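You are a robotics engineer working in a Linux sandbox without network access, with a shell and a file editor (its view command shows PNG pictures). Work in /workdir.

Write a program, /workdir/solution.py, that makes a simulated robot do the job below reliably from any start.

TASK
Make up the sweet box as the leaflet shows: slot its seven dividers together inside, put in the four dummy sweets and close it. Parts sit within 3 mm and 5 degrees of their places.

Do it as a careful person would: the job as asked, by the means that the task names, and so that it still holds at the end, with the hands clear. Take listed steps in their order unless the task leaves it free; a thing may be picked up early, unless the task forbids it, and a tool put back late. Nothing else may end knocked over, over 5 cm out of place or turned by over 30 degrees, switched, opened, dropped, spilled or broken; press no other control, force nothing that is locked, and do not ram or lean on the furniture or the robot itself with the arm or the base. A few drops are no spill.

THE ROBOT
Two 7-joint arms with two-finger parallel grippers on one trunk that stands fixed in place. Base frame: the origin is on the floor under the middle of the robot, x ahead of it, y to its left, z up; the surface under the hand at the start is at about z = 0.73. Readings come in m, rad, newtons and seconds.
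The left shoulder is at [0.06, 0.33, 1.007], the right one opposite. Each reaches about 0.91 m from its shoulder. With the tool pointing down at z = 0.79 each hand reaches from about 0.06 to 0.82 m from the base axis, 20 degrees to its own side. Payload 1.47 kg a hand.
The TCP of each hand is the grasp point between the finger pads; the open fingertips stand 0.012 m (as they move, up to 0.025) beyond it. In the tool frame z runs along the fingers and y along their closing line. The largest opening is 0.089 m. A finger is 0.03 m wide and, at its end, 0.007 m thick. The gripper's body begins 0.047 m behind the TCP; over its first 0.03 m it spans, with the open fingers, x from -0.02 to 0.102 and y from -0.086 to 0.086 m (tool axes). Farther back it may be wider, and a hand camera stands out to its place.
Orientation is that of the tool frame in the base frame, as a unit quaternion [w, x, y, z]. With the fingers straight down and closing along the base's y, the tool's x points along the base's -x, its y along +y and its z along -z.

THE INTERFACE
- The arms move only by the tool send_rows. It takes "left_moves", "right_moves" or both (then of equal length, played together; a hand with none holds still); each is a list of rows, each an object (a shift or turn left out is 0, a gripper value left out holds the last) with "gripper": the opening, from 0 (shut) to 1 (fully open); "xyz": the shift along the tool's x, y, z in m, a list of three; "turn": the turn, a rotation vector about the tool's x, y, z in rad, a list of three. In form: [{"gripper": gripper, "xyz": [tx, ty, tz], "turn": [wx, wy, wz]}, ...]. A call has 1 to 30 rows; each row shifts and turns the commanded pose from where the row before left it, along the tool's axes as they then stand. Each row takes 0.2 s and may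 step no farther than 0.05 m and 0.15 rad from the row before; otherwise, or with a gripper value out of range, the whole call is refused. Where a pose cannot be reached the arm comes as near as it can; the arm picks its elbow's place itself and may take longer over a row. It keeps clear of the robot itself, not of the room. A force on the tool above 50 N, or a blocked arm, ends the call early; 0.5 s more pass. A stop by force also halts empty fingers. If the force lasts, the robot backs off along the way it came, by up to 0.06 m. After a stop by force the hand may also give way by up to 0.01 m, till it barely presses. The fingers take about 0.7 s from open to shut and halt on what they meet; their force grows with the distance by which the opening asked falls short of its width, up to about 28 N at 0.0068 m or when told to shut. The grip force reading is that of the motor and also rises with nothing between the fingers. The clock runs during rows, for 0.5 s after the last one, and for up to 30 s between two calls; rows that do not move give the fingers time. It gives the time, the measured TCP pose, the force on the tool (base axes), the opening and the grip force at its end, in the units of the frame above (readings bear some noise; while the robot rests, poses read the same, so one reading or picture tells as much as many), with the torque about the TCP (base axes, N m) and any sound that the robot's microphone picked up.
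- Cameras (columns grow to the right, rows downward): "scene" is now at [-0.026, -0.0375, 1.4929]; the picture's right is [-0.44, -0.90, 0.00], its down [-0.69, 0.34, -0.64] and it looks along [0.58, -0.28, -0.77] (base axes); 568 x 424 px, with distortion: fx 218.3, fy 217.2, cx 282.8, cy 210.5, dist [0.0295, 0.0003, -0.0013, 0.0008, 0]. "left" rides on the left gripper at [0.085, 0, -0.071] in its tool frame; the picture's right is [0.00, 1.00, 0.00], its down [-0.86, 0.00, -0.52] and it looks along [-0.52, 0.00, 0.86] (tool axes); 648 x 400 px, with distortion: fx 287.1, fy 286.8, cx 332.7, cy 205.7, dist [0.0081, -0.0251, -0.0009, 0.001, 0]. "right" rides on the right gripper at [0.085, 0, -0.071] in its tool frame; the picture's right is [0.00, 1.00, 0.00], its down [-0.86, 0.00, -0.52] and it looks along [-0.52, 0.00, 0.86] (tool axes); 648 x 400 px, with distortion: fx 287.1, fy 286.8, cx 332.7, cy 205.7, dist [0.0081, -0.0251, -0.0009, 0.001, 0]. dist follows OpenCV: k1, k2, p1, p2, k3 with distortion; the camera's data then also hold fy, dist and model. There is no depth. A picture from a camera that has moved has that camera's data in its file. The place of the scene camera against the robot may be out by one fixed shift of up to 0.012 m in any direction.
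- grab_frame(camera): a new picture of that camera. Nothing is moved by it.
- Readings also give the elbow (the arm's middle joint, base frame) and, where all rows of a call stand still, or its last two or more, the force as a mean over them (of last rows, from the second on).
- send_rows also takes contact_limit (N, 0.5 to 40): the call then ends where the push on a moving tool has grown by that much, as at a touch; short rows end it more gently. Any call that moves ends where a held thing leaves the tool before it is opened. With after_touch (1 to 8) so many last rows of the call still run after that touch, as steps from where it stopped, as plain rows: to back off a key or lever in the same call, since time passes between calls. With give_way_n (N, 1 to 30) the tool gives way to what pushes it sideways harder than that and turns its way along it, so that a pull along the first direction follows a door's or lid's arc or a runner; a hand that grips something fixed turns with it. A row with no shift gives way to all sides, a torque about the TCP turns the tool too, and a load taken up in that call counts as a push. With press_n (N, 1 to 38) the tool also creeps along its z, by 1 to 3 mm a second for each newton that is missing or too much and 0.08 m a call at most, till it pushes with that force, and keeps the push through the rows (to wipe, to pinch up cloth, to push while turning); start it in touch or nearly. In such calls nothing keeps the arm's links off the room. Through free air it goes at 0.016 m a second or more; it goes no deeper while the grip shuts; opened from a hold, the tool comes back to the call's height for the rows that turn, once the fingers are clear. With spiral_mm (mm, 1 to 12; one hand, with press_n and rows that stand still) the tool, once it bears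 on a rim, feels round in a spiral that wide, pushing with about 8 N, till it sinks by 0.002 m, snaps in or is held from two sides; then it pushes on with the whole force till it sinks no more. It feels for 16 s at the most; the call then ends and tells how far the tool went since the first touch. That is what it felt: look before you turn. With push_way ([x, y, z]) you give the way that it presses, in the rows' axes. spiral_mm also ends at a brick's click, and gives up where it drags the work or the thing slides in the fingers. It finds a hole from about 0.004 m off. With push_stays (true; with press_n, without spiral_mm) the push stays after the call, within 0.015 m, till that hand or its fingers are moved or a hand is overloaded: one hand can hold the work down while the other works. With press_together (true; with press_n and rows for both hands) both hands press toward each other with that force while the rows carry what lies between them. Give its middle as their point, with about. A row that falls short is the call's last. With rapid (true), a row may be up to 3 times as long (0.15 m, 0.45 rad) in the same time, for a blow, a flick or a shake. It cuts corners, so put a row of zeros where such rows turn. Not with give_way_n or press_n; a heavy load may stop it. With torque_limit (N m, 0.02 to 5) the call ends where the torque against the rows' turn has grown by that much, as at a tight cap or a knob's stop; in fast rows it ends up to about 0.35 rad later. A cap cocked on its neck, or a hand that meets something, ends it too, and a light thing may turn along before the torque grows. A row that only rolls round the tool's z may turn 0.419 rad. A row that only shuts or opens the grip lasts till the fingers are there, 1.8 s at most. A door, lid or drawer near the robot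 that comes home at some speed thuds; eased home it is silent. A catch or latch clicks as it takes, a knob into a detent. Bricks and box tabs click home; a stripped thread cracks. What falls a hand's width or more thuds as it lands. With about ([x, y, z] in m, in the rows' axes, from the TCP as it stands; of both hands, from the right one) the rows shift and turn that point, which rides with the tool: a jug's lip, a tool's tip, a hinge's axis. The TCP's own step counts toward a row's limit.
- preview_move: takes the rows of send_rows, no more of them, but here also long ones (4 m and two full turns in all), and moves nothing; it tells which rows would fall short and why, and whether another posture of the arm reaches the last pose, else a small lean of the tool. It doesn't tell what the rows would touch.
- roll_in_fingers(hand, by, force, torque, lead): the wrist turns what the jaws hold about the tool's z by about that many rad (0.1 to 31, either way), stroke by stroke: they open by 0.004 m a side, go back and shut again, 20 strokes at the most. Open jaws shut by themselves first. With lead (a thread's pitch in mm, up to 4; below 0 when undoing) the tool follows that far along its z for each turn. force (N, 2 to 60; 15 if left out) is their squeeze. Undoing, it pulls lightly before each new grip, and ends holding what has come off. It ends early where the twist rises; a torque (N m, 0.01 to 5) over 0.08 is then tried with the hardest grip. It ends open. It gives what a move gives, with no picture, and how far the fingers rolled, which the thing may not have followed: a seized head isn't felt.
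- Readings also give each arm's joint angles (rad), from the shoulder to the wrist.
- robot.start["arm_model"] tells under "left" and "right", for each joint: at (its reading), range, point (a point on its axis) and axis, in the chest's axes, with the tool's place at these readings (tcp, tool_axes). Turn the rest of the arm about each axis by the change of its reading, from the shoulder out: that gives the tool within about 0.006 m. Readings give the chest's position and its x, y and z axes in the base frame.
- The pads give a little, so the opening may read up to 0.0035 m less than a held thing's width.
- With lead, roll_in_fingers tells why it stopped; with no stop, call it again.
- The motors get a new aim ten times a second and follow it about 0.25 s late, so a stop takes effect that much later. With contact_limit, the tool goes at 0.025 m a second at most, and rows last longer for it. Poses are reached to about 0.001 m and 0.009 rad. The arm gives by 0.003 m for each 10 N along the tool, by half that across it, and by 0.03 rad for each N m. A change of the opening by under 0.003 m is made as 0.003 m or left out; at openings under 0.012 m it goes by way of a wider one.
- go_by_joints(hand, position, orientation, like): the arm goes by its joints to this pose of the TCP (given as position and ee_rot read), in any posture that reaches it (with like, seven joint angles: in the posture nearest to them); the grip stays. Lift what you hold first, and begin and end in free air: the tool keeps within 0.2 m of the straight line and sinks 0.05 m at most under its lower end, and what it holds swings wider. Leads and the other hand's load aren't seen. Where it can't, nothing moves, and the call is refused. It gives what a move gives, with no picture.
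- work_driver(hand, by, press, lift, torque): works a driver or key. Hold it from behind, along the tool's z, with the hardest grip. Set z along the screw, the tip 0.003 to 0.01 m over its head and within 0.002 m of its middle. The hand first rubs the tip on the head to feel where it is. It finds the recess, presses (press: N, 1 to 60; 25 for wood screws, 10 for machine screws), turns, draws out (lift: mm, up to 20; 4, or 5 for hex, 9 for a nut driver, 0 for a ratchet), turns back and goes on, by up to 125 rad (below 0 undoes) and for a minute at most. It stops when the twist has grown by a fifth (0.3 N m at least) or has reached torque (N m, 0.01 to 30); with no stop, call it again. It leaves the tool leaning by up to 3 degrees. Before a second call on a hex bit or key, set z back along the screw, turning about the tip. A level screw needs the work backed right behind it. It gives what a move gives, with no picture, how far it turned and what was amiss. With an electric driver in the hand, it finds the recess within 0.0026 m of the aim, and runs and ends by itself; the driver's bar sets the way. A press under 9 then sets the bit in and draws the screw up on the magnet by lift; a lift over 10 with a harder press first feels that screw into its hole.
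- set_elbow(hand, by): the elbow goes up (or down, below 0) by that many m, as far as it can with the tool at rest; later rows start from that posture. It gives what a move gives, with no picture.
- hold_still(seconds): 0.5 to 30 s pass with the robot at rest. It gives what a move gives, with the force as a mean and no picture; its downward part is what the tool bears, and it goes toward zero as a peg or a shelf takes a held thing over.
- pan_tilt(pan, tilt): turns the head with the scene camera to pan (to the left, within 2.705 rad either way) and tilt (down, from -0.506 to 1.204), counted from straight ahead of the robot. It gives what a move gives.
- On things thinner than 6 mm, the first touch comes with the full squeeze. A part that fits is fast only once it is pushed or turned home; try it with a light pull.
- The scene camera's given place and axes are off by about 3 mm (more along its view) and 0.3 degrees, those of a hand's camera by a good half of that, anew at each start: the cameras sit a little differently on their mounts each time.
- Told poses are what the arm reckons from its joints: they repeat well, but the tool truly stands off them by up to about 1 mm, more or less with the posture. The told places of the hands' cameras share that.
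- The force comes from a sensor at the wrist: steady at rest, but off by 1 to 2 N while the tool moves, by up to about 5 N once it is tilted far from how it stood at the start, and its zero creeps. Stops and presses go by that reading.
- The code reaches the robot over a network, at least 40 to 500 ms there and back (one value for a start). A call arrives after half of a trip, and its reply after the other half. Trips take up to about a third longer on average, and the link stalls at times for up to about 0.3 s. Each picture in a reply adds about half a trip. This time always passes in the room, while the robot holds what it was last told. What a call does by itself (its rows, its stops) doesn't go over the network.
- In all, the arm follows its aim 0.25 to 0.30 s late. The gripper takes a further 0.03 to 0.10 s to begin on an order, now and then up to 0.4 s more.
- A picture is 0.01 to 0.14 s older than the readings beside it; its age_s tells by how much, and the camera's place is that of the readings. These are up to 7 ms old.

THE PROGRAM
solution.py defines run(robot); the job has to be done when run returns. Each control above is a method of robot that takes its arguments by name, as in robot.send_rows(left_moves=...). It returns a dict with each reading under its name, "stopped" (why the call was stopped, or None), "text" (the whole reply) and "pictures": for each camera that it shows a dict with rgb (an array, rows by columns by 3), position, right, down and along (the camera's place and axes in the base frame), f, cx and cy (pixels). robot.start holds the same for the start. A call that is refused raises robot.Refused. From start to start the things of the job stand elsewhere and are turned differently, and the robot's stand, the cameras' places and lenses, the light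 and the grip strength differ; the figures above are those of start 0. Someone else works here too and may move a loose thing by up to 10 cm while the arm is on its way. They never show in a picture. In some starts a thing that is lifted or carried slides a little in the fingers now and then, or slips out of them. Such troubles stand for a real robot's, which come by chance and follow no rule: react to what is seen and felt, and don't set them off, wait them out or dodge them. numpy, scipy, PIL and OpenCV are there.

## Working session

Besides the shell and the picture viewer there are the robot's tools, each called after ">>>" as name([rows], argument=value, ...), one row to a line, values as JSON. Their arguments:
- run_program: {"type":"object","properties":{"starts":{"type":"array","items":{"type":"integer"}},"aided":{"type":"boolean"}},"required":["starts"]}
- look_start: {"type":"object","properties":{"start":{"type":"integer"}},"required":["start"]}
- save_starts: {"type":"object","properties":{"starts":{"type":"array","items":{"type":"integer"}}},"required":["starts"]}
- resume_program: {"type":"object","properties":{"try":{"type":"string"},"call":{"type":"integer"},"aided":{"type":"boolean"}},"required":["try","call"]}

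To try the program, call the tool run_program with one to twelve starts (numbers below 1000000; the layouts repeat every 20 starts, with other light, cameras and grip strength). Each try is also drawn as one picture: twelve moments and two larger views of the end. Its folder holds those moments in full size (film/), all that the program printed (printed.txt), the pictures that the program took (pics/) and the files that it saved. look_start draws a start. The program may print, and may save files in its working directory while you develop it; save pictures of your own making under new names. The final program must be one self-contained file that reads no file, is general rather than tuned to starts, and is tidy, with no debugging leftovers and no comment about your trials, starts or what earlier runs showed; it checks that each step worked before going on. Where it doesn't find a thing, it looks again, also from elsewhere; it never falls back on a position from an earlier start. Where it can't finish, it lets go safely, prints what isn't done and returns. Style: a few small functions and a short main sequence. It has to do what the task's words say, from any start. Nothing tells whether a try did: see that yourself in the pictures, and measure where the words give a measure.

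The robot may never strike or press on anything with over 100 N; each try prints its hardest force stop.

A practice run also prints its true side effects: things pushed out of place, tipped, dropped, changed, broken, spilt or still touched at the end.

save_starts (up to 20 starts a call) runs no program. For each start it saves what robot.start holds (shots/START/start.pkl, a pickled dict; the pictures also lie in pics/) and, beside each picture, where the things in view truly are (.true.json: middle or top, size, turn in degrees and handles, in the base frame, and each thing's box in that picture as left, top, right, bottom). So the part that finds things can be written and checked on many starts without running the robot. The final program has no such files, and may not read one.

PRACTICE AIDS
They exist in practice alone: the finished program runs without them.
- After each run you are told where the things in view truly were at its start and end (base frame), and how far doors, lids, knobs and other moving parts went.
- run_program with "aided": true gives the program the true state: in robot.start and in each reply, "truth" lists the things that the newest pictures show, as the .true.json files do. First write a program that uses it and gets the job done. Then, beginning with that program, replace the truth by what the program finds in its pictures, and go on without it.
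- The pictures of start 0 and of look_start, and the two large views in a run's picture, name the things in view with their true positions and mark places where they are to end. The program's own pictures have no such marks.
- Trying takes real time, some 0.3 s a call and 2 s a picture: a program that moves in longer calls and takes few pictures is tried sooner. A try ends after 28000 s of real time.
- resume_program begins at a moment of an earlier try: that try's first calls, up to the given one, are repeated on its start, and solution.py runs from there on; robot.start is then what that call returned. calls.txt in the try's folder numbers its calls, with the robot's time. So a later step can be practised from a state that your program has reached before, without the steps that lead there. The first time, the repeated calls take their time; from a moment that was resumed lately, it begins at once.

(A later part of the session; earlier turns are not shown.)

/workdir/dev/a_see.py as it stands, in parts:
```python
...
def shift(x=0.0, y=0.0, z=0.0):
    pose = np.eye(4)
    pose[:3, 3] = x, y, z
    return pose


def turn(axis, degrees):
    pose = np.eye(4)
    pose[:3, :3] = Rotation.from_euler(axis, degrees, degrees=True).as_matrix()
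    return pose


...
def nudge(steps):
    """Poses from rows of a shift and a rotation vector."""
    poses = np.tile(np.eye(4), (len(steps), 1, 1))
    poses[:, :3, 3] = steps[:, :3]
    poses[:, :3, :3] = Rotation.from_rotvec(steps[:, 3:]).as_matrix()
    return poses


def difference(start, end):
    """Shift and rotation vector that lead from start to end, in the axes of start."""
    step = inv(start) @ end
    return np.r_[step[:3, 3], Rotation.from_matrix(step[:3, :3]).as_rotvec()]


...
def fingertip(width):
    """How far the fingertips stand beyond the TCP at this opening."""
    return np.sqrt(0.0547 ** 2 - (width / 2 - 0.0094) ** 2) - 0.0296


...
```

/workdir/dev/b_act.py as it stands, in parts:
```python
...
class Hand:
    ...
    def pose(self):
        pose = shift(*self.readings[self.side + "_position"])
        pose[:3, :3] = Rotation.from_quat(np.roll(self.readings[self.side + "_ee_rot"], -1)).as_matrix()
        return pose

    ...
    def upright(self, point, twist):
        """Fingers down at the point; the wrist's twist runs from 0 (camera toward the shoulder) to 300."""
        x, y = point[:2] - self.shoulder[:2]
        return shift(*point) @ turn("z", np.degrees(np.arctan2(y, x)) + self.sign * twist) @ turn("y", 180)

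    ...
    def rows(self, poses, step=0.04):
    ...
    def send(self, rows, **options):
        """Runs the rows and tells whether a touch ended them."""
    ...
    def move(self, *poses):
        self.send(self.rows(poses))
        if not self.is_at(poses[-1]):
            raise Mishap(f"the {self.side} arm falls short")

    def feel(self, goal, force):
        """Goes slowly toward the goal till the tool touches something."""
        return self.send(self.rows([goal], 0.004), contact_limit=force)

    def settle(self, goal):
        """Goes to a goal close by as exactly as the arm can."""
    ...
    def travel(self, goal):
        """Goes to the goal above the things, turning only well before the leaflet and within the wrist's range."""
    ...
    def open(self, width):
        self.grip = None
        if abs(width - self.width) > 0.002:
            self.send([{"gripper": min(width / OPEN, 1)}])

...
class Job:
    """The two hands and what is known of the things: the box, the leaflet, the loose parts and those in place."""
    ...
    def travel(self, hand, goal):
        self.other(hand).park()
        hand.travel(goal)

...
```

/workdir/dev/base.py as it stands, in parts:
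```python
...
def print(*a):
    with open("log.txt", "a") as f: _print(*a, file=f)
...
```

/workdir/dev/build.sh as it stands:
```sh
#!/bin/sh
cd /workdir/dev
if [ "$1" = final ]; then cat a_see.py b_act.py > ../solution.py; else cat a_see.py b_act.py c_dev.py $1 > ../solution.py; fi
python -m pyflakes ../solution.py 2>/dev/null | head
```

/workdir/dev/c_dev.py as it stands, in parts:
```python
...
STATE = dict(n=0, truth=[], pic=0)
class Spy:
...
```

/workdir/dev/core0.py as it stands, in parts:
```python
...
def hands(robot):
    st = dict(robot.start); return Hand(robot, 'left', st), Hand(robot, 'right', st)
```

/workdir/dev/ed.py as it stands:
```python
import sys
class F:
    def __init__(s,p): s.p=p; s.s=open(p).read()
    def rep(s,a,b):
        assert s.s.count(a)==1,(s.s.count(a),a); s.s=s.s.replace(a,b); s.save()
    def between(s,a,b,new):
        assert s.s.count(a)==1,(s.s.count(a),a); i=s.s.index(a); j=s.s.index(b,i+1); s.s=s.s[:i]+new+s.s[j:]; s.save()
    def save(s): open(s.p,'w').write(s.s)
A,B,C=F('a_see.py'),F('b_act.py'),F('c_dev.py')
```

View /workdir/runs/027_start10/film.png

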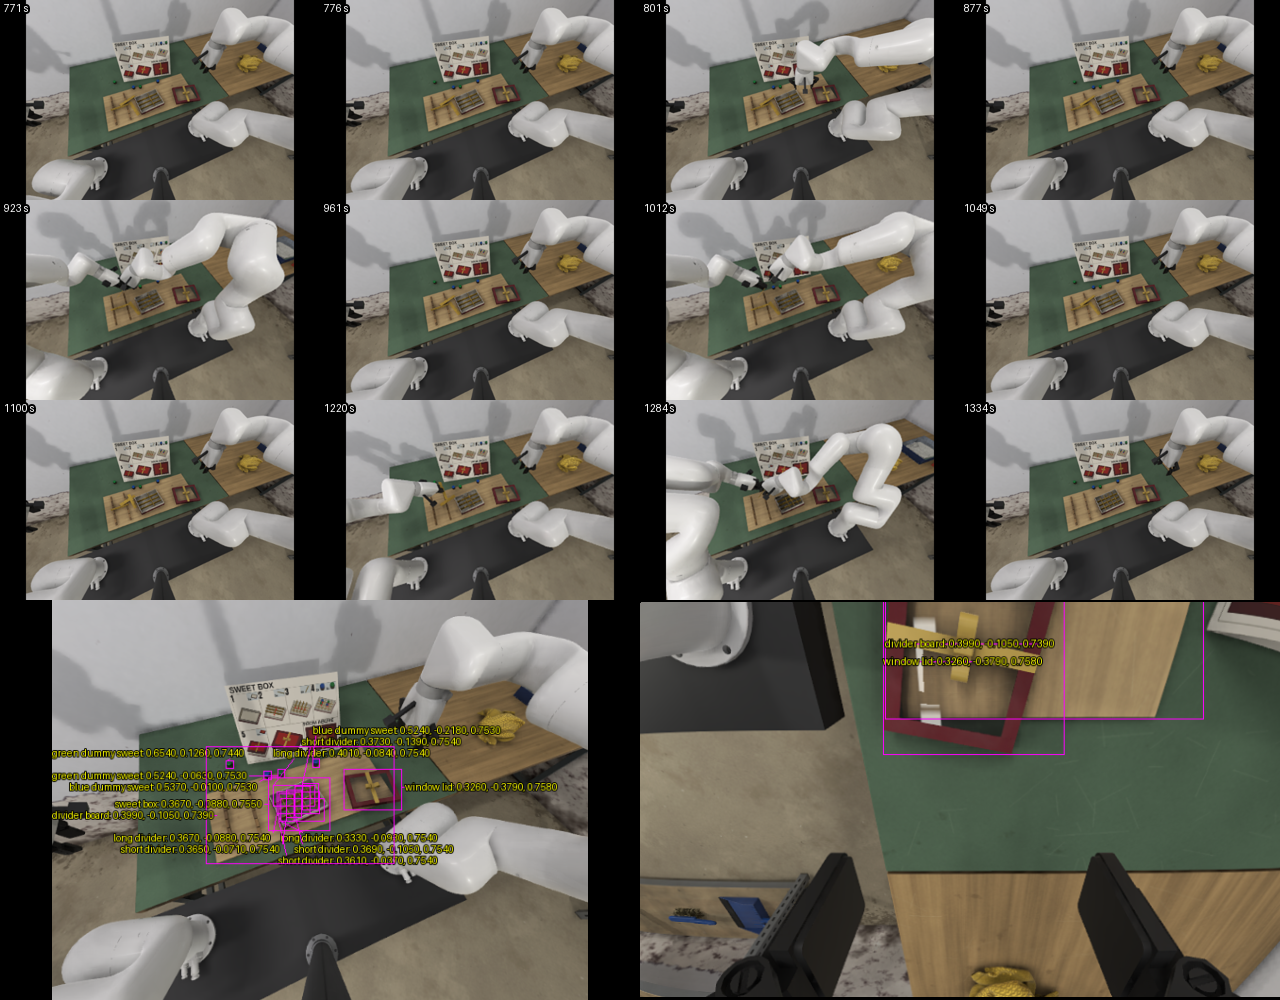

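```bash
cd /workdir/dev; cat ex10.py; cat d1.py; sed -n 140,200p ../runs/027_start10/log.txt | grep -v 'fit survey' | cut -c1-200; grep -n -i -E 'thud|left the tool' ../runs/02[1-6]_start10/log.txt | cut -c1-160
```

```text
LIKE = [.27, -.744, -.538, 2.482, -.358, 1.346, -1.62]
def home(h): h.joints(above((0.33, h.sign * 0.45), 1.0, h.sign * 90), LIKE)
def run(robot):
    L, R = hands(robot)
    tr = robot.start['truth']
    box = np.array([t for t in tr if t['name'] == 'sweet box'][0]['centre'][:2])
    for h in (L, R): h.move(shift(z=0.02) @ h.pose, 0.0888); home(h)
    L.snap('scene', 'scene')
    last = L
    for name, o in (('rack', (0.035, 0.235)), ('farleft', (0.2, 0.22)), ('behind', (0.15, 0.02)), ('right', (0.13, -0.2))):
        p = box + o
        h = L if p[1] > 0 else R
        if h is not last: home(last); last = h
        az = np.degrees(np.arctan2(p[1] - h.sign * 0.33, p[0] - 0.06))
        for k, d in enumerate((15, 75, 135)):
            h.move(above(p, 0.95, az + h.sign * d) @ shift(x=0.03)); h.send([{'xyz': [0, 0, 0]}]); h.snap(f'{name}{k}')
def run(robot): drop_run(robot, 4, 7, 0, 0)
259    fit pick_up short divider q0.87 [0.398  0.1295 0.7516] [90.   0.1  2.3] d [-1.3  0.3  0.6] [ 2.3  0.1 -0.3] err [-1.  -0.5  0.6] T yaw -90.0 tilt 0
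261   feel False left [-1.2 -0.2  0.1] z 0.7796 F [-0.4, -0.5, 0.0] M [0.09, -0.05, 0.0]
263   take 0.002 22.5 F [-0.4, -0.4, 0.0]
264 insert right short divider
268    fit measure_hold short divider q0.67 [ 0.3662 -0.0709  0.7896] [-174.1   -0.1   -0.3] d [-0.3 -0.1  0. ] [-0.  0. -0.] err [ 0.2 -0.9  0.6] T yaw 6.0 tilt 0
268    fit measure_box box q0.97 [ 0.3677 -0.0884  0.7717] [96.5 -0.  -0.1] d [-1.   0.  -0.6] [-0.1 -0.   0.3] err [-0.3 -0.4 -0.3] T yaw -84.0 tilt 0
274   feel True left [ 0.   0.1 10.6] z 0.7901 F [-0.4, -0.4, 1.0] M [0.05, -0.05, 0.01]
276 press_home right
279   feel True left [ 0.2 -0.4  3.9] z 0.7899 F [-0.4, -0.2, 0.5] M [0.05, -0.05, 0.0]
285    fit measure_box box q0.99 [ 0.3674 -0.0883  0.7717] [96.5 -0.  -0.1] d [0.2 0.2 0. ] [-0.1 -0.   0. ] err [-0.5 -0.3 -0.3] T yaw -84.0 tilt 0
285    fit check_place short divider q0.88 [ 0.3652 -0.0717  0.7537] [-173.2   -0.5   -0. ] d [0.4 0.2 0. ] [-0.  -0.5  0.3] err [-1.8 -0.7 -0.3] T yaw 7.0 tilt 0
285 put_in short divider
285   choose ('right', array([0.421, 0.035, 0.747]), array([  8.7,  -4. , -79.9]), 'grip', 'pinch [ 0.065 -0.021  0.004] 0.0240', 'crowd 0.0', 'twist 209 strain 1.21')
285 pick_up right
290    fit pick_up short divider q0.78 [0.4218 0.0346 0.7465] [  9.   -3.8 -80.4] d [ 0.9  0.4 -0.9] [-0.4 -0.2  0.3] err [-0.2 -0.4  0.5] T yaw -171.0 tilt 83
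292   feel False left [ 0.4 -0.4 -1.1] z 0.7712 F [-0.1, -0.2, -0.2] M [0.04, 0.0, -0.01]
294   take 0.024 17.6 F [0.2, -0.3, -0.2]
295 hand_over right short divider
297    fit measure_hold short divider q0.95 [0.4212 0.0341 0.8197] [  9.2  -3.5 -82.1] d [-0.5  0.4 -0.1] [-1.7 -0.4  0.4] err [0.2 0.1 0.7] T yaw -171.0 tilt 82
305    fit measure_hold short divider q0.97 [0.4391 0.06   0.8797] [  4.8 -14.8 -39.2] d [-0.6  0.4 -0.3] [-0.2 -0.1 -0. ] err [-0.9 -1.  -0.3] T yaw -175.0 tilt 42
315   feel False left [ 0.1 -0.4 -0.1] z 0.9007 F [-0.2, 0.1, -0.4] M [-0.02, -0.08, 0.05]
319   take 0.002 22.0 F [-0.1, 0.7, -0.3]
324   jump right [ 0.33 -0.45  1.  ]
324 insert left short divider
328    fit measure_hold short divider q0.69 [ 0.3742 -0.1387  0.7898] [-173.5    0.2   -0.1] d [-0.6 -0.2  0. ] [ 0. -0. -0.] err [-0.8  0.3 -0.2] T yaw -173.0 tilt 0
328    fit measure_box box q1.00 [ 0.3674 -0.0878  0.7727] [96.3 -0.  -0.1] d [0.5 0.  1. ] [-0.1 -0.  -0.2] err [-0.6  0.2  0.7] T yaw -84.0 tilt 0
334   feel True left [ 0.1 -0.4 10.4] z 0.7905 F [0.1, 0.8, 0.2] M [-0.1, -0.04, 0.0]
336 press_home left
339   feel True left [ 0.3 -0.2  3.5] z 0.7905 F [0.0, 0.8, 0.3] M [-0.11, -0.04, 0.01]
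345    fit measure_box box q0.95 [ 0.3671 -0.0878  0.7728] [96.1  0.1 -0.1] d [0.  0.2 0.1] [-0.1  0.1 -0.2] err [-0.8  0.2  0.8] T yaw -84.0 tilt 0
345    fit check_place short divider q0.95 [ 0.3722 -0.1388  0.7547] [-173.6   -0.1   -1.9] d [ 0.4  0.2 -0.1] [-1.9 -0.1  0.3] err [-1.8  0.2  0.7] T yaw -173.0 tilt 1
345 put_in short divider
345   choose ('left', array([0.438, 0.064, 0.748]), array([-66.8,   5.9, 104.9]), 'grip', 'pinch [ 0.015  0.02  -0.005] 0.0237', 'crowd 0.0', 'twist 145 strain 0.28')
345 pick_up left
350    fit pick_up short divider q0.91 [0.4374 0.0633 0.7501] [-66.7   5.8 104.4] d [ 0.2  1.8 -0.1] [-0.5  0.1  0. ] err [-0.6  0.3  2.1] T yaw -67.0 tilt 93
352   feel False left [-0.5 -0.1 -0.1] z 0.7689 F [-0.1, 0.5, -0.1] M [-0.07, -0.05, 0.02]
354   take 0.024 18.1 F [-0.1, 0.7, -0.1]
355 hand_over left short divider
357    fit measure_hold short divider q0.93 [0.437  0.0634 0.8268] [-67.8   6.9 103. ] d [-0.1  0.5  0.3] [-1.2 -1.4 -0.8] err [-1.   0.4  2.8] T yaw -68.0 tilt 90
363    fit measure_hold short divider q0.53 [0.4422 0.0594 0.8791] [-33.8  12.5  50.3] d [ 2.  -0.  -0.3] [ 0.   0.1 -0.4] err [2.2 0.4 1.1] T yaw -33.0 tilt 39
371   feel False left [-0.8 -0.2 -0.2] z 0.9018 F [-0.4, -0.8, 0.4] M [0.06, -0.11, 0.06]
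382   take 0.0032 22.9 F [-0.2, -0.9, 0.4]
387   jump left [0.33 0.45 1.  ]
387 insert right short divider
391    fit measure_hold short divider q0.83 [ 0.36   -0.0368  0.7899] [-173.9    0.    -0.3] d [ 0.8  0.  -0. ] [-0. -0.  0.] err [ 0.  -0.8 -0.1] T yaw 6.0 tilt 0
391    fit measure_box box q1.00 [ 0.3674 -0.0887  0.7717] [96.4 -0.  -0.1] d [-0.9 -0.1 -1.1] [-0.1 -0.   0.3] err [-0.6 -0.7 -0.3] T yaw -84.0 tilt 0
402   feel True left [-0.4 -0.5 10.8] z 0.7901 F [-0.4, -0.4, 1.1] M [0.03, -0.03, 0.0]
404 press_home right
407   feel True left [-0.8 -0.3  3.8] z 0.7898 F [-0.4, 0.5, 1.0] M [0.03, -0.03, 0.01]
413    fit measure_box box q1.00 [ 0.3667 -0.0883  0.7718] [96.7 -0.1 -0.1] d [0.4 0.6 0.1] [-0.1 -0.1  0.2] err [-0.3 -0.3 -0.2] T yaw -83.0 tilt 0
413    fit check_place short divider q0.96 [ 0.36   -0.0379  0.7537] [-173.    -0.5    2.5] d [ 0.8  0.2 -0.2] [ 2.5 -0.5  0.4] err [-1.  -0.9 -0.3] T yaw 7.0 tilt 0
413 free_hands
417   jump right [ 0.33 -0.45  1.  ]
END 417
../runs/025_start10/log.txt:5:50   ! STOP stopped in row 7 (right hand): the held thing left the tool; the commanded pose is now the measured one
```

```bash
cd /workdir/dev; sed -n '/def drop_run/,$p' ../runs/025_start10/solution.py | tail -n +32; cat ../runs/025_start10/log.txt | cut -c1-200 | head -40; sed -n '/def run(robot):/,$p' ../runs/024_start10/solution.py | tail -40; cat ../runs/024_start10/log.txt | cut -c1-200 | head -40
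```

```text
6   feel True left [ 0.2 -0.1  3.8] z 0.7658 F [0.1, -0.6, 0.4] M [0.1, 0.0, 0.0]
19   feel True left [-0.5 -0.4  1.3] z 0.7670 F [0.1, -0.9, 0.4] M [0.11, 0.05, -0.04]
36   feel True left [ 0.3 -0.7  1.2] z 0.7669 F [-0.4, -1.1, 0.8] M [0.14, -0.01, 0.06]
49   feel True left [ 0.4 -0.2  2.2] z 0.7642 F [0.0, -1.4, 0.7] M [0.11, -0.01, 0.0]
50   ! STOP stopped in row 7 (right hand): the held thing left the tool; the commanded pose is now the measured one
            raise
        if after: log(STATE['n'], ' ', name, after(self, a, r))
        return r
    setattr(cls, name, g)
for _n in ('overview', 'get_ready', 'take_stock', 'look_over', 'pick_up', 'hand_over', 'insert', 'press_home', 'put_in', 'free_hands'): wrap(Job, _n)
wrap(Job, 'choose', lambda s, a, r: (r[2].side, r[1][:3, 3].round(3), ypr(r[1]), 'grip', (a[0].grips.index(r[3]) if r[3] in a[0].grips else 'pinch %s %.4f' % (r[3].tool[:3, 3].round(3), r[3].span)), 'twist %.0f strain %.2f' % (r[2].twist(r[1] @ r[3].tool), r[2].strain(r[1] @ r[3].tool))))
wrap(Hand, 'feel', lambda s, a, r: f"{r} left {(difference(s.pose, a[0])[:3] * 1e3).round(1)} z {s.pose[2, 3]:.4f} F {s.readings[s.side + '_ft_force']} M {s.readings[s.side + '_torque']}")
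wrap(Hand, 'take', lambda s, a, r: f"{s.width} {s.readings[s.side + '_grip_force']} F {s.readings[s.side + '_ft_force']}")
wrap(Hand, 'jump', lambda s, a, r: f"{s.side} {s.pose[:3, 3].round(3)}")
_run = run
def run(robot):
    t0 = time.process_time()
    try: _run(Spy(robot))
    except Exception:
        log(traceback.format_exc()); raise
    log('END calls', STATE['n'], 'cpu', time.process_time() - t0)
def tr(robot, hand, f):
    robot.grab_frame(camera=hand.side)
    return [t for t in STATE['truth'] if f(t)][0]
def state(h): return f"z {h.pose[2,3]:.4f} w {h.width:.4f} gf {h.readings[h.side+'_grip_force']} F {h.readings[h.side+'_ft_force']}"
def run(robot):
    robot = Spy(robot); job = Job(robot); h = job.hands[1]; h.gains = 1; job.hands[0].gains = 1; h.free_x = 0.55
    h.open(0.012); h.travel(h.upright(np.array([0.37, 0.04, 0.85]), 60))
    f = lambda t: t['name'] == 'short divider' and t['tilt'] > 60 and t['centre'][0] < .39
    def aim(x):
        t = tr(robot, h, f); P = shift(*t['centre']) @ turn('z', t['yaw'] % 180 - 180 * (t['yaw'] % 180 > 90))
        return t, min((P @ shift(x, 0, -0.003) @ turn('z', s) @ turn('y', 180) @ shift(z=-fingertip(0.024)) for s in (0, 180)), key=h.strain)
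    t, g = aim(0); h.move(shift(z=0.03) @ g); h.feel(g, 4); print('on top', state(h))
    goal = shift(0.325, 0.044, h.pose[2, 3]) @ turn('z', -14) @ shift(*-h.pose[:3, 3]) @ h.pose
    h.send([{'xyz': [0, 0, 0]}] * 3 + h.rows([goal], 0.004), press_n=3); print('dragged', state(h)); h.send([{'xyz': [0, 0, -0.04]}])
    for name, x, press, to in (('plain', 0, 0, 18), ('to22', 0, 0, 22.5), ('press8', 0, 8, 18), ('press8', 0, 8, 22.5), ('plain', .017, 0, 18), ('edge', -.05, 0, 18)):
        t, g = aim(x)
        h.open(0.032); h.move(shift(z=0.04) @ g); h.settle(shift(z=0.012) @ g)
        h.feel(g, 4); print(name, x, to, t['centre'], t['yaw'], 'touch', state(h)); z = h.pose[2, 3]
        if press: h.send([{'xyz': [0, 0, 0]}] * 5 + [{'gripper': to / 88.8}] + [{'xyz': [0, 0, 0]}] * 3, press_n=press)
        else: h.send([{'gripper': to / 88.8}])
        print('    shut', state(h))
        h.send([{'xyz': [0, 0, -0.015]}]); t = tr(robot, h, f)
        print('    lifted', state(h), t['centre'], t['tilt'])
        h.send([{'xyz': [0, 0, h.pose[2, 3] - z - 0.003]}]); h.open(0.032); h.send([{'xyz': [0, 0, -0.04]}])
6   feel True left [-0.5  0.3  3.8] z 0.7658 F [-0.1, -0.9, 0.7] M [0.11, 0.0, 0.0]
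20   feel True left [ 0.  -0.6  1.6] z 0.7636 F [0.1, -0.9, 0.5] M [0.13, 0.02, 0.0]
37   feel True left [ 0.5 -0.5  2.6] z 0.7646 F [0.1, -1.2, 0.6] M [0.14, -0.01, -0.01]
52   feel True left [ 0.  -0.3  2.4] z 0.7644 F [0.0, -1.1, 0.4] M [0.12, -0.01, 0.0]
69   feel True left [-0.3  0.2 10.4] z 0.7724 F [-0.5, -1.5, 1.3] M [0.13, 0.03, 0.0]
84   feel True left [-0.1  0.1 10.5] z 0.7725 F [0.0, -1.1, 0.7] M [0.14, 0.0, 0.01]
101   feel True left [-0.2 -0.6  2.3] z 0.7643 F [0.0, -1.1, 0.7] M [0.16, 0.0, 0.01]
```

```bash
cd /workdir/dev; tail -32 ../runs/025_start10/solution.py; cat ../runs/025_start10/printed.txt | cut -c1-200; cat ../runs/024_start10/printed.txt | cut -c1-200
```

```text
        log(traceback.format_exc()); raise
    log('END calls', STATE['n'], 'cpu', time.process_time() - t0)
def tr(robot, hand, f):
    robot.grab_frame(camera=hand.side)
    return [t for t in STATE['truth'] if f(t)][0]
def state(h): return f"z {h.pose[2,3]:.4f} w {h.width:.4f} gf {h.readings[h.side+'_grip_force']} F {h.readings[h.side+'_ft_force']}"
def run(robot):
    robot = Spy(robot); job = Job(robot); h = job.hands[1]; h.gains = 1; job.hands[0].gains = 1; h.free_x = 0.55
    h.open(0.012); h.travel(h.upright(np.array([0.37, 0.04, 0.85]), 60))
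    f = lambda t: t['name'] == 'short divider' and t['tilt'] > 60 and t['centre'][0] < .39
    def aim(x, pitch=0, roll=0):
        t = tr(robot, h, f); P = shift(*t['centre']) @ turn('z', t['yaw'] % 180 - 180 * (t['yaw'] % 180 > 90))
        return t, P @ shift(x, 0, -0.003 + .015 * np.sin(np.radians(abs(pitch)))) @ turn('x', roll) @ turn('y', 180 + pitch) @ shift(z=-fingertip(0.024))
    def drag(to):
        t, g = aim(0); h.open(0.012); h.move(shift(z=0.03) @ g); h.feel(g, 4)
        goal = shift(*to, h.pose[2, 3]) @ turn('y', 180)
        h.send([{'xyz': [0, 0, 0]}] * 5 + h.rows([goal], 0.004), press_n=6); h.send([{'xyz': [0, 0, -0.04]}]); print('dragged to', to, aim(0)[0]['centre'])
    drag((0.33, 0.04))
    for name, x, pitch, roll, press in (('pitch', -.01, 20, 0, 0), ('pitch', -.01, -20, 0, 6), ('roll', 0, 0, -2, 6), ('roll', 0, 0, -3.5, 6)):
        t, g = aim(x, pitch, roll)
        if t['centre'][1] > .045: drag((0.33, 0.04)); t, g = aim(x, pitch, roll)
        h.open(0.032); h.move(shift(z=0.04) @ g); h.settle(shift(z=0.012) @ g)
        h.feel(g, 4); print(name, pitch, roll, t['centre'], t['yaw'], 'touch', state(h)); z = h.pose[2, 3]
        if press: h.send([{'xyz': [0, 0, 0]}] * 5 + [{'gripper': 18 / 88.8}] + [{'xyz': [0, 0, 0]}] * 3, press_n=press)
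        else: h.send([{'gripper': 18 / 88.8}])
        print('    shut', state(h))
        h.send([{'xyz': [0, 0, -0.015]}]); t = tr(robot, h, f)
        print('    lifted', state(h), t['centre'], t['tilt'])
        h.send([{'xyz': [0, 0, h.pose[2, 3] - z - 0.003]}]); h.open(0.032); h.send([{'xyz': [0, 0, -0.04]}])
    drag((0.285, 0.04)); t, g = aim(-.05); g = shift(z=-.002) @ g
    h.open(0.032); h.move(shift(z=0.04) @ g); h.feel(g, 4); print('edge', state(h)); h.send([{'gripper': 18 / 88.8}]); print('    shut', state(h))
    h.send([{'xyz': [0, 0, -0.04]}]); t = tr(robot, h, f); print('    lifted', state(h), t['centre'], t['tilt'])
dragged to (0.33, 0.04) [0.341, 0.04, 0.74]
pitch 20 0 [0.341, 0.04, 0.74] -166.0 touch z 0.7670 w 0.0320 gf 0.1 F [0.1, -0.9, 0.4]
    shut z 0.7674 w 0.0240 gf 17.7 F [0.6, 0.5, 2.1]
    lifted z 0.7804 w 0.0240 gf 17.2 F [0.3, -0.8, -0.3] [0.345, 0.041, 0.753] 90
pitch -20 0 [0.342, 0.04, 0.74] -167.0 touch z 0.7669 w 0.0316 gf 0.0 F [-0.4, -1.1, 0.8]
    shut z 0.7673 w 0.0240 gf 16.9 F [-0.8, -2.5, 5.2]
    lifted z 0.7789 w 0.0240 gf 16.2 F [-0.6, -0.7, 0.3] [0.337, 0.04, 0.752] 90
roll 0 -2 [0.34, 0.04, 0.74] -167.0 touch z 0.7642 w 0.0324 gf 0.0 F [0.0, -1.4, 0.7]
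Traceback (most recent call last):
  File "solution.py", line 1093, in run
    if press: h.send([{'xyz': [0, 0, 0]}] * 5 + [{'gripper': 18 / 88.8}] + [{'xyz': [0, 0, 0]}] * 3, press_n=press)
              ~~~~~~^^^^^^^^^^^^^^^^^^^^^^^^^^^^^^^^^^^^^^^^^^^^^^^^^^^^^^^^^^^^^^^^^^^^^^^^^^^^^^^^^^^^^^^^^^^^^^^
  File "solution.py", line 547, in send
    raise Mishap(reply["stopped"])
<run_path>.Mishap: stopped in row 7 (right hand): the held thing left the tool; the commanded pose is now the measured one
on top z 0.7658 w 0.0120 gf 0.1 F [-0.1, -0.9, 0.7]
dragged z 0.7655 w 0.0120 gf 0.1 F [0.6, -0.7, 2.6]
plain 0 18 [0.337, 0.042, 0.74] -169.0 touch z 0.7636 w 0.0320 gf 0.0 F [0.1, -0.9, 0.5]
    shut z 0.7657 w 0.0176 gf 0.0 F [-0.1, -1.3, 4.1]
    lifted z 0.7780 w 0.0176 gf 0.1 F [0.0, -0.8, -0.3] [0.337, 0.046, 0.74] 90
to22 0 22.5 [0.337, 0.046, 0.74] -169.0 touch z 0.7646 w 0.0316 gf 0.2 F [0.1, -1.2, 0.6]
    shut z 0.7651 w 0.0228 gf 0.3 F [-0.4, -0.4, 1.4]
    lifted z 0.7791 w 0.0228 gf 0.1 F [-0.2, -0.8, 0.1] [0.336, 0.047, 0.74] 90
press8 0 18 [0.336, 0.047, 0.74] -169.0 touch z 0.7644 w 0.0316 gf 0.0 F [0.0, -1.1, 0.4]
    shut z 0.7652 w 0.0188 gf 0.0 F [-0.7, -0.6, 7.6]
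    lifted z 0.7758 w 0.0184 gf 0.0 F [0.0, -0.8, -0.1] [0.335, 0.053, 0.74] 90
press8 0 22.5 [0.335, 0.053, 0.74] -172.0 touch z 0.7724 w 0.0324 gf 0.0 F [-0.5, -1.5, 1.3]
    shut z 0.7726 w 0.0224 gf 1.1 F [-3.2, 0.6, 9.4]
    lifted z 0.7816 w 0.0220 gf 0.0 F [0.0, -0.9, -0.3] [0.335, 0.053, 0.74] 90
plain 0.017 18 [0.335, 0.053, 0.74] -172.0 touch z 0.7725 w 0.0320 gf 0.1 F [0.0, -1.1, 0.7]
    shut z 0.7724 w 0.0180 gf 0.0 F [0.0, -0.9, 0.0]
    lifted z 0.7877 w 0.0180 gf 0.0 F [0.1, -0.6, 0.2] [0.335, 0.053, 0.74] 90
edge -0.05 18 [0.335, 0.053, 0.74] -172.0 touch z 0.7643 w 0.0320 gf 0.0 F [0.0, -1.1, 0.7]
    shut z 0.7653 w 0.0180 gf 0.7 F [0.7, 0.1, 2.5]
    lifted z 0.7788 w 0.0180 gf 0.2 F [-0.1, -1.0, -0.2] [0.334, 0.054, 0.74] 90
```

```bash
cd /workdir/dev; cat > d.py <<'E'
def tr(robot, hand, f):
    robot.grab_frame(camera=hand.side)
    return [t for t in STATE['truth'] if f(t)][0]
def state(h): return f"z {h.pose[2,3]:.4f} w {h.width:.4f} gf {h.readings[h.side+'_grip_force']} t {h.readings['clock']}"
def run(robot):
    robot = Spy(robot); job = Job(robot); h = job.hands[1]; h.gains = 1; job.hands[0].gains = 1; h.free_x = 0.55
    h.open(0.012); h.travel(h.upright(np.array([0.37, 0.04, 0.85]), 60))
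    f = lambda t: t['name'] == 'short divider' and t['tilt'] > 30 and t['centre'][0] < .39
    def aim(x, pitch=0, roll=0):
        t = tr(robot, h, f); P = shift(*t['centre']) @ turn('z', t['yaw'] % 180 - 180 * (t['yaw'] % 180 > 90))
        return t, P @ shift(x, 0, -0.003 + .015 * np.sin(np.radians(abs(pitch)))) @ turn('x', roll) @ turn('y', 180 + pitch) @ shift(z=-fingertip(0.024))
    def drag(to):
        t, g = aim(0); h.open(0.012); h.move(shift(z=0.03) @ g); h.feel(g, 4)
        goal = shift(*to, h.pose[2, 3]) @ turn('y', 180)
        h.send([{'xyz': [0, 0, 0]}] * 5 + h.rows([goal], 0.004), press_n=6); h.send([{'xyz': [0, 0, -0.04]}]); print('dragged to', to, aim(0)[0]['centre'])
    drag((0.33, 0.04))
    for x, pitch, press, to in ((0, 20, 0, 18), (0, -20, 8, 18), (0, 30, 0, 18), (0, 10, 0, 18), (0, 20, 0, 22.8), (0, 40, 0, 18)):
        t, g = aim(x, pitch)
        h.open(0.032); h.move(shift(z=0.04) @ g); h.settle(shift(z=0.012) @ g)
        h.feel(g, 4); print('PITCH', pitch, 'press', press, 'to', to, t['centre'], t['yaw'], 'touch', state(h)); at = h.pose
        try:
            if press: h.send([{'xyz': [0, 0, 0]}] * 5 + [{'gripper': to / 88.8}] + [{'xyz': [0, 0, 0]}] * 3, press_n=press)
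            else: h.send([{'gripper': to / 88.8}])
            h.move(shift(z=0.008) @ at); print('    lifted', state(h))
            for k in range(3):
                h.readings.update(robot.hold_still(seconds=5)); t = tr(robot, h, f); print('    held', state(h), t['centre'], t['tilt'])
                if h.width < .0232: break
            else:
                h.move(shift(z=0.04) @ at)
                for r in (45, -45, 0):
                    h.move(shift(z=0.04) @ at @ turn('y', -pitch) @ turn('x', r) @ turn('y', pitch)); t = tr(robot, h, f); print('    rolled', r, state(h), t['centre'], t['tilt'])
                h.move(shift(z=0.003) @ at)
        except Mishap as e: print('    ', e)
        h.open(0.032); h.move(shift(z=0.05) @ at)
E
./build.sh d.py
```

```text
(no output)
```

>>> resume_program(try="021_start10", call=569, aided=true)

```text
start 10: the program ran to its end; ended at 902 s after 95 calls; force stops 0; side effects: none; picture: runs/028_start10/film.png
truly, at the start (base frame, m): long divider middle [0.328, 0.13, 0.751], turned -90.0 degrees; long divider middle [0.436, 0.13, 0.751], turned -90.0 degrees; long divider middle [0.508, 0.13, 0.751], turned -90.0 degrees; short divider middle [0.292, 0.13, 0.751], turned -90.0 degrees; short divider middle [0.364, 0.13, 0.751], turned -90.0 degrees; short divider middle [0.4, 0.13, 0.751], turned -90.0 degrees; short divider middle [0.472, 0.13, 0.751], turned -90.0 degrees; green dummy sweet middle [0.654, 0.126, 0.744], turned -179.0 degrees; blue dummy sweet middle [0.525, -0.218, 0.753], turned 85.0 degrees; green dummy sweet middle [0.525, -0.063, 0.753], turned -112.0 degrees; blue dummy sweet middle [0.538, -0.01, 0.753], turned 116.0 degrees; window lid middle [0.326,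 -0.379, 0.758], turned 79.0 degrees; sweet box middle [0.365, -0.105, 0.755], turned -90.0 degrees; divider board middle [0.4, -0.105, 0.739], turned -90.0 degrees; sweet box leaflet middle [0.7, -0.168, 0.863], turned -99.0 degrees
truly, at the end (base frame, m): long divider middle [0.338, -0.096, 0.754], turned -83.0 degrees; long divider middle [0.372, -0.092, 0.754], turned -83.0 degrees; long divider middle [0.405, -0.088, 0.754], turned -83.0 degrees; short divider middle [0.373, -0.109, 0.754], turned -173.0 degrees; short divider middle [0.342, 0.032, 0.74], turned -178.0 degrees; short divider middle [0.399, 0.132, 0.751], turned -90.0 degrees; short divider middle [0.436, 0.065, 0.748], turned -67.0 degrees; green dummy sweet middle [0.654, 0.126, 0.744], turned -179.0 degrees; blue dummy sweet middle [0.524, -0.218, 0.753], turned 85.0 degrees; green dummy sweet middle [0.524, -0.063, 0.753], turned -112.0 degrees; window lid middle [0.326, -0.379, 0.758], turned 79.0 degrees; sweet box middle [0.371, -0.092, 0.755], turned -83.0 degrees; divider board middle [0.399, -0.105, 0.739], turned -90.0 degrees; sweet box leaflet middle [0.7, -0.168, 0.863], turned -99.0 degrees
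dragged to (0.33, 0.04) [0.341, 0.039, 0.74]
PITCH 20 press 0 to 18 [0.341, 0.039, 0.74] -166.0 touch z 0.7670 w 0.0320 gf 0.7 t 796.4
    lifted z 0.7748 w 0.0240 gf 17.9 t 798.3
    held z 0.7748 w 0.0240 gf 17.5 t 804.0 [0.34, 0.039, 0.747] 90
    held z 0.7748 w 0.0240 gf 17.6 t 809.8 [0.34, 0.039, 0.747] 90
    held z 0.7748 w 0.0240 gf 18.1 t 815.6 [0.34, 0.039, 0.747] 90
     stopped in row 6 (right hand): the held thing left the tool; the commanded pose is now the measured one
PITCH -20 press 8 to 18 [0.342, 0.028, 0.74] -179.0 touch z 0.7704 w 0.0320 gf 0.1 t 828.6
    lifted z 0.7758 w 0.0184 gf 0.0 t 832.4
    held z 0.7758 w 0.0184 gf 0.2 t 838.0 [0.342, 0.028, 0.74] 90
PITCH 30 press 0 to 18 [0.342, 0.028, 0.74] -179.0 touch z 0.7696 w 0.0324 gf 0.2 t 847.9
    lifted z 0.7770 w 0.0184 gf 0.1 t 849.9
    held z 0.7770 w 0.0184 gf 0.1 t 855.5 [0.342, 0.028, 0.74] 90
PITCH 10 press 0 to 18 [0.342, 0.028, 0.74] -179.0 touch z 0.7704 w 0.0324 gf 0.5 t 862.5
    lifted z 0.7776 w 0.0184 gf 0.2 t 864.5
    held z 0.7777 w 0.0184 gf 0.0 t 870.1 [0.342, 0.028, 0.74] 90
PITCH 20 press 0 to 22.8 [0.342, 0.028, 0.74] -179.0 touch z 0.7703 w 0.0324 gf 0.7 t 878.9
    lifted z 0.7778 w 0.0224 gf 0.0 t 880.9
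    held z 0.7781 w 0.0224 gf 0.0 t 886.5 [0.342, 0.029, 0.74] 90
PITCH 40 press 0 to 18 [0.342, 0.029, 0.74] -179.0 touch z 0.7693 w 0.0324 gf 0.4 t 899.0
     stopped in row 1 (right hand): the held thing left the tool; the commanded pose is now the measured one
```

```bash
cd /workdir/dev; cat > d.py <<'E'
def tr(robot, hand, f):
    robot.grab_frame(camera=hand.side)
    return [t for t in STATE['truth'] if f(t)][0]
def state(h): return f"z {h.pose[2,3]:.4f} w {h.width:.4f} gf {h.readings[h.side+'_grip_force']} t {h.readings['clock']}"
def run(robot):
    robot = Spy(robot); job = Job(robot); h = job.hands[1]; h.gains = 1; job.hands[0].gains = 1; h.free_x = 0.55
    h.open(0.012); h.travel(h.upright(np.array([0.37, 0.04, 0.85]), 60))
    f = lambda t: t['name'] == 'short divider' and t['tilt'] > 30 and t['centre'][0] < .39
    def aim(x, pitch=0, roll=0):
        t = tr(robot, h, f); P = shift(*t['centre']) @ turn('z', t['yaw'] % 180 - 180 * (t['yaw'] % 180 > 90))
        return t, P @ shift(x, 0, -0.003 + .015 * np.sin(np.radians(abs(pitch)))) @ turn('x', roll) @ turn('y', 180 + pitch) @ shift(z=-fingertip(0.024))
    def drag(to):
        t, g = aim(0); h.open(0.012); h.move(shift(z=0.03) @ g); h.feel(g, 4)
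        goal = shift(*to, h.pose[2, 3]) @ turn('y', 180)
        h.send([{'xyz': [0, 0, 0]}] * 5 + h.rows([goal], 0.004), press_n=6); h.send([{'xyz': [0, 0, -0.04]}]); print('dragged to', to, aim(0)[0]['centre'])
    drag((0.33, 0.042))
    for x, pitch, press, to in ((0, 20, 0, 18), (0, 30, 0, 18), (0, -20, 8, 18)):
        t, g = aim(x, pitch)
        if t['centre'][1] < .036: drag((0.33, 0.044)); t, g = aim(x, pitch)
        h.open(0.032); h.move(shift(z=0.04) @ g); h.settle(shift(z=0.012) @ g)
        h.feel(g, 4); print('PITCH', pitch, 'press', press, 'to', to, t['centre'], t['yaw'], 'touch', state(h)); at = h.pose
        try:
            if press: h.send([{'xyz': [0, 0, 0]}] * 5 + [{'gripper': to / 88.8}] + [{'xyz': [0, 0, 0]}] * 3, press_n=press)
            else: h.send([{'gripper': to / 88.8}])
            up = shift(z=0.07) @ at
            h.move(up); print('    lifted', state(h))
            h.readings.update(robot.hold_still(seconds=5)); t = tr(robot, h, f); print('    held', state(h), t['centre'], t['tilt'])
            if h.width > .0232:
                level = lambda r: shift(*up[:3, 3]) @ r @ shift(*-up[:3, 3]) @ up
                h.move(shift(y=-0.1) @ up, up); print('    shifted', state(h))
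                h.move(level(turn('z', -40)), up); t = tr(robot, h, f); print('    yawed', state(h), t['centre'], t['tilt'])
                low = shift(z=-0.04)
                for r in (10, 20, 30, 45, 60):
                    h.move(low @ level(turn('x', r))); t = tr(robot, h, f); print('    rolled', r, state(h), t['centre'], t['tilt'])
                h.move(low @ up); h.move(shift(z=0.003) @ at)
        except Mishap as e: print('    ', e)
        h.open(0.032); h.move(shift(z=0.05) @ at)
E
./build.sh d.py
```

```text
(no output)
```

>>> resume_program(try="021_start10", call=569, aided=true)

```text
start 10: the program ran to its end; ended at 896 s after 103 calls; force stops 0; side effects: none; picture: runs/029_start10/film.png
truly, at the start (base frame, m): long divider middle [0.328, 0.13, 0.751], turned -90.0 degrees; long divider middle [0.436, 0.13, 0.751], turned -90.0 degrees; long divider middle [0.508, 0.13, 0.751], turned -90.0 degrees; short divider middle [0.292, 0.13, 0.751], turned -90.0 degrees; short divider middle [0.364, 0.13, 0.751], turned -90.0 degrees; short divider middle [0.4, 0.13, 0.751], turned -90.0 degrees; short divider middle [0.472, 0.13, 0.751], turned -90.0 degrees; green dummy sweet middle [0.654, 0.126, 0.744], turned -179.0 degrees; blue dummy sweet middle [0.525, -0.218, 0.753], turned 85.0 degrees; green dummy sweet middle [0.525, -0.063, 0.753], turned -112.0 degrees; blue dummy sweet middle [0.538, -0.01, 0.753], turned 116.0 degrees; window lid middle [0.326, -0.379, 0.758], turned 79.0 degrees; sweet box middle [0.365, -0.105, 0.755], turned -90.0 degrees; divider board middle [0.4, -0.105, 0.739], turned -90.0 degrees; sweet box leaflet middle [0.7, -0.168, 0.863], turned -99.0 degrees
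truly, at the end (base frame, m): long divider middle [0.335, -0.092, 0.754], turned -84.0 degrees; long divider middle [0.369, -0.088, 0.754], turned -84.0 degrees; long divider middle [0.403, -0.085, 0.754], turned -84.0 degrees; short divider middle [0.371, -0.105, 0.754], turned -174.0 degrees; short divider middle [0.338, 0.043, 0.74], turned -170.0 degrees; short divider middle [0.399, 0.134, 0.751], turned -90.0 degrees; short divider middle [0.436, 0.065, 0.748], turned -67.0 degrees; green dummy sweet middle [0.654, 0.126, 0.744], turned -179.0 degrees; blue dummy sweet middle [0.524, -0.218, 0.753], turned 85.0 degrees; green dummy sweet middle [0.524, -0.063, 0.753], turned -112.0 degrees; blue dummy sweet middle [0.537, -0.01, 0.753], turned 116.0 degrees; window lid middle [0.326, -0.379, 0.758], turned 79.0 degrees; sweet box middle [0.369, -0.088, 0.755], turned -84.0 degrees; divider board middle [0.399, -0.105, 0.739], turned -90.0 degrees; sweet box leaflet middle [0.7, -0.168, 0.863], turned -99.0 degrees
dragged to (0.33, 0.042) [0.337, 0.041, 0.74]
PITCH 20 press 0 to 18 [0.337, 0.041, 0.74] -168.0 touch z 0.7672 w 0.0320 gf 0.0 t 798.8
    lifted z 0.8367 w 0.0240 gf 17.3 t 800.9
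    held z 0.8367 w 0.0240 gf 17.3 t 806.5 [0.337, 0.04, 0.809] 90
    shifted z 0.8362 w 0.0240 gf 17.4 t 808.6
    yawed z 0.8374 w 0.0240 gf 17.6 t 811.8 [0.337, 0.042, 0.81] 90
    rolled 10 z 0.7982 w 0.0240 gf 17.4 t 813.1 [0.338, 0.046, 0.771] 100
    rolled 20 z 0.7968 w 0.0240 gf 17.7 t 814.4 [0.337, 0.05, 0.77] 110
    rolled 30 z 0.7967 w 0.0240 gf 18.0 t 815.6 [0.338, 0.055, 0.772] 119
    rolled 45 z 0.7978 w 0.0240 gf 17.6 t 817.3 [0.338, 0.061, 0.777] 133
    rolled 60 z 0.7970 w 0.0240 gf 17.1 t 818.7 [0.338, 0.066, 0.782] 148
PITCH 30 press 0 to 18 [0.338, 0.041, 0.74] -168.0 touch z 0.7676 w 0.0320 gf 0.4 t 832.8
    lifted z 0.8373 w 0.0240 gf 17.9 t 835.0
    held z 0.8374 w 0.0240 gf 17.3 t 840.6 [0.337, 0.043, 0.81] 90
    shifted z 0.8371 w 0.0240 gf 17.6 t 842.7
    yawed z 0.8375 w 0.0240 gf 17.2 t 845.8 [0.337, 0.043, 0.81] 90
    rolled 10 z 0.7985 w 0.0240 gf 17.4 t 847.2 [0.337, 0.047, 0.771] 100
    rolled 20 z 0.7976 w 0.0240 gf 16.9 t 848.5 [0.338, 0.052, 0.77] 110
    rolled 30 z 0.7974 w 0.0240 gf 17.8 t 849.8 [0.337, 0.056, 0.772] 119
    rolled 45 z 0.7972 w 0.0240 gf 17.6 t 851.4 [0.338, 0.063, 0.776] 134
    rolled 60 z 0.7976 w 0.0240 gf 17.1 t 852.8 [0.338, 0.068, 0.782] 148
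PITCH -20 press 8 to 18 [0.337, 0.042, 0.74] -168.0 touch z 0.7670 w 0.0320 gf 0.2 t 867.7
    lifted z 0.8332 w 0.0240 gf 16.9 t 871.6
    held z 0.8338 w 0.0240 gf 17.2 t 877.3 [0.338, 0.041, 0.806] 90
    shifted z 0.8367 w 0.0240 gf 16.2 t 879.7
    yawed z 0.8372 w 0.0240 gf 16.9 t 882.8 [0.337, 0.042, 0.81] 90
    rolled 10 z 0.7969 w 0.0240 gf 17.4 t 884.0 [0.338, 0.048, 0.77] 100
    rolled 20 z 0.7969 w 0.0240 gf 16.6 t 885.5 [0.338, 0.052, 0.772] 110
    rolled 30 z 0.7973 w 0.0240 gf 16.7 t 887.0 [0.337, 0.056, 0.774] 120
    rolled 45 z 0.7972 w 0.0240 gf 17.4 t 888.4 [0.337, 0.062, 0.779] 134
    rolled 60 z 0.8005 w 0.0240 gf 16.8 t 890.0 [0.336, 0.065, 0.787] 148
```

```bash
cd /workdir/dev; python - <<'E'
from ed import *
D=F('d.py')
D.between("            h.readings.update(robot.hold_still","        except Mishap","""            level = lambda r: shift(z=-.04) @ shift(*up[:3, 3]) @ turn('x', r) @ shift(*-up[:3, 3]) @ up
            for r, st in plan:
                a, b = h.pose, level(r)
                if st: h.send(h.rows([a @ nudge(difference(a, b)[None] * k / st)[0] for k in range(1, st + 1)]))
                else: h.move(b)
                t = tr(robot, h, f); print('    rolled', r, st, state(h), t['centre'], t['tilt'])
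            h.move(level(0)); h.move(shift(z=0.003) @ at)
""")
D.rep("    for x, pitch, press, to in ((0, 20, 0, 18), (0, 30, 0, 18), (0, -20, 8, 18)):","""    plan = [(0, 0), (45, 20), (0, 20), (45, 0), (0, 0), (-45, 20), (0, 20), (-45, 0), (0, 0)]
    for x, pitch, press, to in ((0, 20, 0, 18), (0, 30, 0, 18), (0, -20, 8, 18), (0, 40, 0, 18)):""")
D.rep("if t['centre'][1] < .036:","if not .036 < t['centre'][1] < .05:")
E
./build.sh d.py
```

```text
(no output)
```

>>> resume_program(try="021_start10", call=569, aided=true)

```text
start 10: the program ran to its end; ended at 967 s after 142 calls; force stops 0; side effects: none; picture: runs/030_start10/film.png
truly, at the start (base frame, m): long divider middle [0.328, 0.13, 0.751], turned -90.0 degrees; long divider middle [0.436, 0.13, 0.751], turned -90.0 degrees; long divider middle [0.508, 0.13, 0.751], turned -90.0 degrees; short divider middle [0.292, 0.13, 0.751], turned -90.0 degrees; short divider middle [0.364, 0.13, 0.751], turned -90.0 degrees; short divider middle [0.4, 0.13, 0.751], turned -90.0 degrees; short divider middle [0.472, 0.13, 0.751], turned -90.0 degrees; green dummy sweet middle [0.654, 0.126, 0.744], turned -179.0 degrees; blue dummy sweet middle [0.525, -0.218, 0.753], turned 85.0 degrees; green dummy sweet middle [0.525, -0.063, 0.753], turned -112.0 degrees; blue dummy sweet middle [0.538, -0.01, 0.753], turned 116.0 degrees; window lid middle [0.326, -0.379, 0.758], turned 79.0 degrees; sweet box middle [0.365, -0.105, 0.755], turned -90.0 degrees; divider board middle [0.4, -0.105, 0.739], turned -90.0 degrees; sweet box leaflet middle [0.7, -0.168, 0.863], turned -99.0 degrees
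truly, at the end (base frame, m): long divider middle [0.335, -0.092, 0.754], turned -84.0 degrees; long divider middle [0.369, -0.088, 0.754], turned -84.0 degrees; long divider middle [0.403, -0.085, 0.754], turned -84.0 degrees; short divider middle [0.37, -0.105, 0.754], turned -174.0 degrees; short divider middle [0.335, 0.055, 0.746], turned -152.0 degrees; short divider middle [0.4, 0.133, 0.751], turned -90.0 degrees; short divider middle [0.436, 0.064, 0.748], turned -69.0 degrees; blue dummy sweet middle [0.524, -0.218, 0.753], turned 85.0 degrees; green dummy sweet middle [0.524, -0.063, 0.753], turned -112.0 degrees; blue dummy sweet middle [0.537, -0.01, 0.753], turned 116.0 degrees; window lid middle [0.326, -0.379, 0.758], turned 79.0 degrees; sweet box middle [0.368, -0.088, 0.755], turned -84.0 degrees; divider board middle [0.399, -0.105, 0.739], turned -90.0 degrees; sweet box leaflet middle [0.7, -0.168, 0.863], turned -99.0 degrees
ed 0 0 z 0.7964 w 0.0240 gf 17.6 t 802.0 [0.339, 0.042, 0.769] 90
     stopped in row 12 (right hand): the held thing left the tool; the commanded pose is now the measured one
dragged to (0.33, 0.044) [0.333, 0.059, 0.747]
PITCH 30 press 0 to 18 [0.333, 0.059, 0.747] -146.0 touch z 0.7766 w 0.0320 gf 0.0 t 830.3
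    lifted z 0.8457 w 0.0180 gf 0.0 t 832.4
    rolled 0 0 z 0.8078 w 0.0180 gf 0.1 t 833.3 [0.334, 0.057, 0.747] 97
    rolled 45 20 z 0.8059 w 0.0180 gf 0.1 t 838.1 [0.334, 0.057, 0.747] 97
    rolled 0 20 z 0.8068 w 0.0180 gf 0.1 t 843.0 [0.334, 0.057, 0.747] 97
    rolled 45 0 z 0.8064 w 0.0180 gf 0.0 t 845.5 [0.334, 0.057, 0.747] 97
    rolled 0 0 z 0.8066 w 0.0180 gf 0.0 t 847.9 [0.334, 0.057, 0.747] 97
    rolled -45 20 z 0.8068 w 0.0180 gf 0.0 t 852.8 [0.334, 0.057, 0.747] 97
    rolled 0 20 z 0.8071 w 0.0180 gf 0.1 t 857.6 [0.334, 0.057, 0.747] 97
     the right arm falls short
dragged to (0.33, 0.044) [0.334, 0.057, 0.746]
PITCH -20 press 8 to 18 [0.334, 0.057, 0.746] -149.0 touch z 0.7723 w 0.0316 gf 0.1 t 879.9
    lifted z 0.8402 w 0.0240 gf 17.4 t 883.8
    rolled 0 0 z 0.8029 w 0.0240 gf 17.7 t 884.9 [0.334, 0.057, 0.78] 96
    rolled 45 20 z 0.8025 w 0.0240 gf 17.3 t 889.8 [0.334, 0.073, 0.789] 133
    rolled 0 20 z 0.8025 w 0.0240 gf 17.4 t 894.6 [0.334, 0.057, 0.779] 96
    rolled 45 0 z 0.8034 w 0.0240 gf 17.5 t 896.9 [0.334, 0.073, 0.789] 133
    rolled 0 0 z 0.8016 w 0.0240 gf 17.3 t 899.2 [0.334, 0.057, 0.778] 96
    rolled -45 20 z 0.8013 w 0.0240 gf 18.3 t 904.1 [0.334, 0.038, 0.783] 55
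    rolled 0 20 z 0.8031 w 0.0240 gf 17.4 t 909.0 [0.333, 0.058, 0.78] 93
    rolled -45 0 z 0.8027 w 0.0240 gf 18.1 t 911.2 [0.333, 0.039, 0.784] 55
    rolled 0 0 z 0.8025 w 0.0240 gf 18.2 t 913.5 [0.334, 0.058, 0.779] 93
dragged to (0.33, 0.044) [0.334, 0.057, 0.746]
PITCH 40 press 0 to 18 [0.334, 0.057, 0.746] -150.0 touch z 0.7763 w 0.0320 gf 0.1 t 935.1
    lifted z 0.8459 w 0.0180 gf 0.0 t 937.3
    rolled 0 0 z 0.8066 w 0.0180 gf 0.1 t 938.2 [0.335, 0.055, 0.746] 98
    rolled 45 20 z 0.8068 w 0.0180 gf 0.1 t 943.1 [0.335, 0.055, 0.746] 98
    rolled 0 20 z 0.8063 w 0.0180 gf 0.0 t 948.0 [0.335, 0.055, 0.746] 98
    rolled 45 0 z 0.8067 w 0.0180 gf 0.0 t 950.4 [0.335, 0.055, 0.746] 98
    rolled 0 0 z 0.8064 w 0.0180 gf 0.0 t 952.6 [0.335, 0.055, 0.746] 98
    rolled -45 20 z 0.8062 w 0.0180 gf 0.0 t 957.5 [0.335, 0.055, 0.746] 98
    rolled 0 20 z 0.8063 w 0.0180 gf 0.1 t 962.4 [0.335, 0.055, 0.746] 98
     the right arm falls short
```

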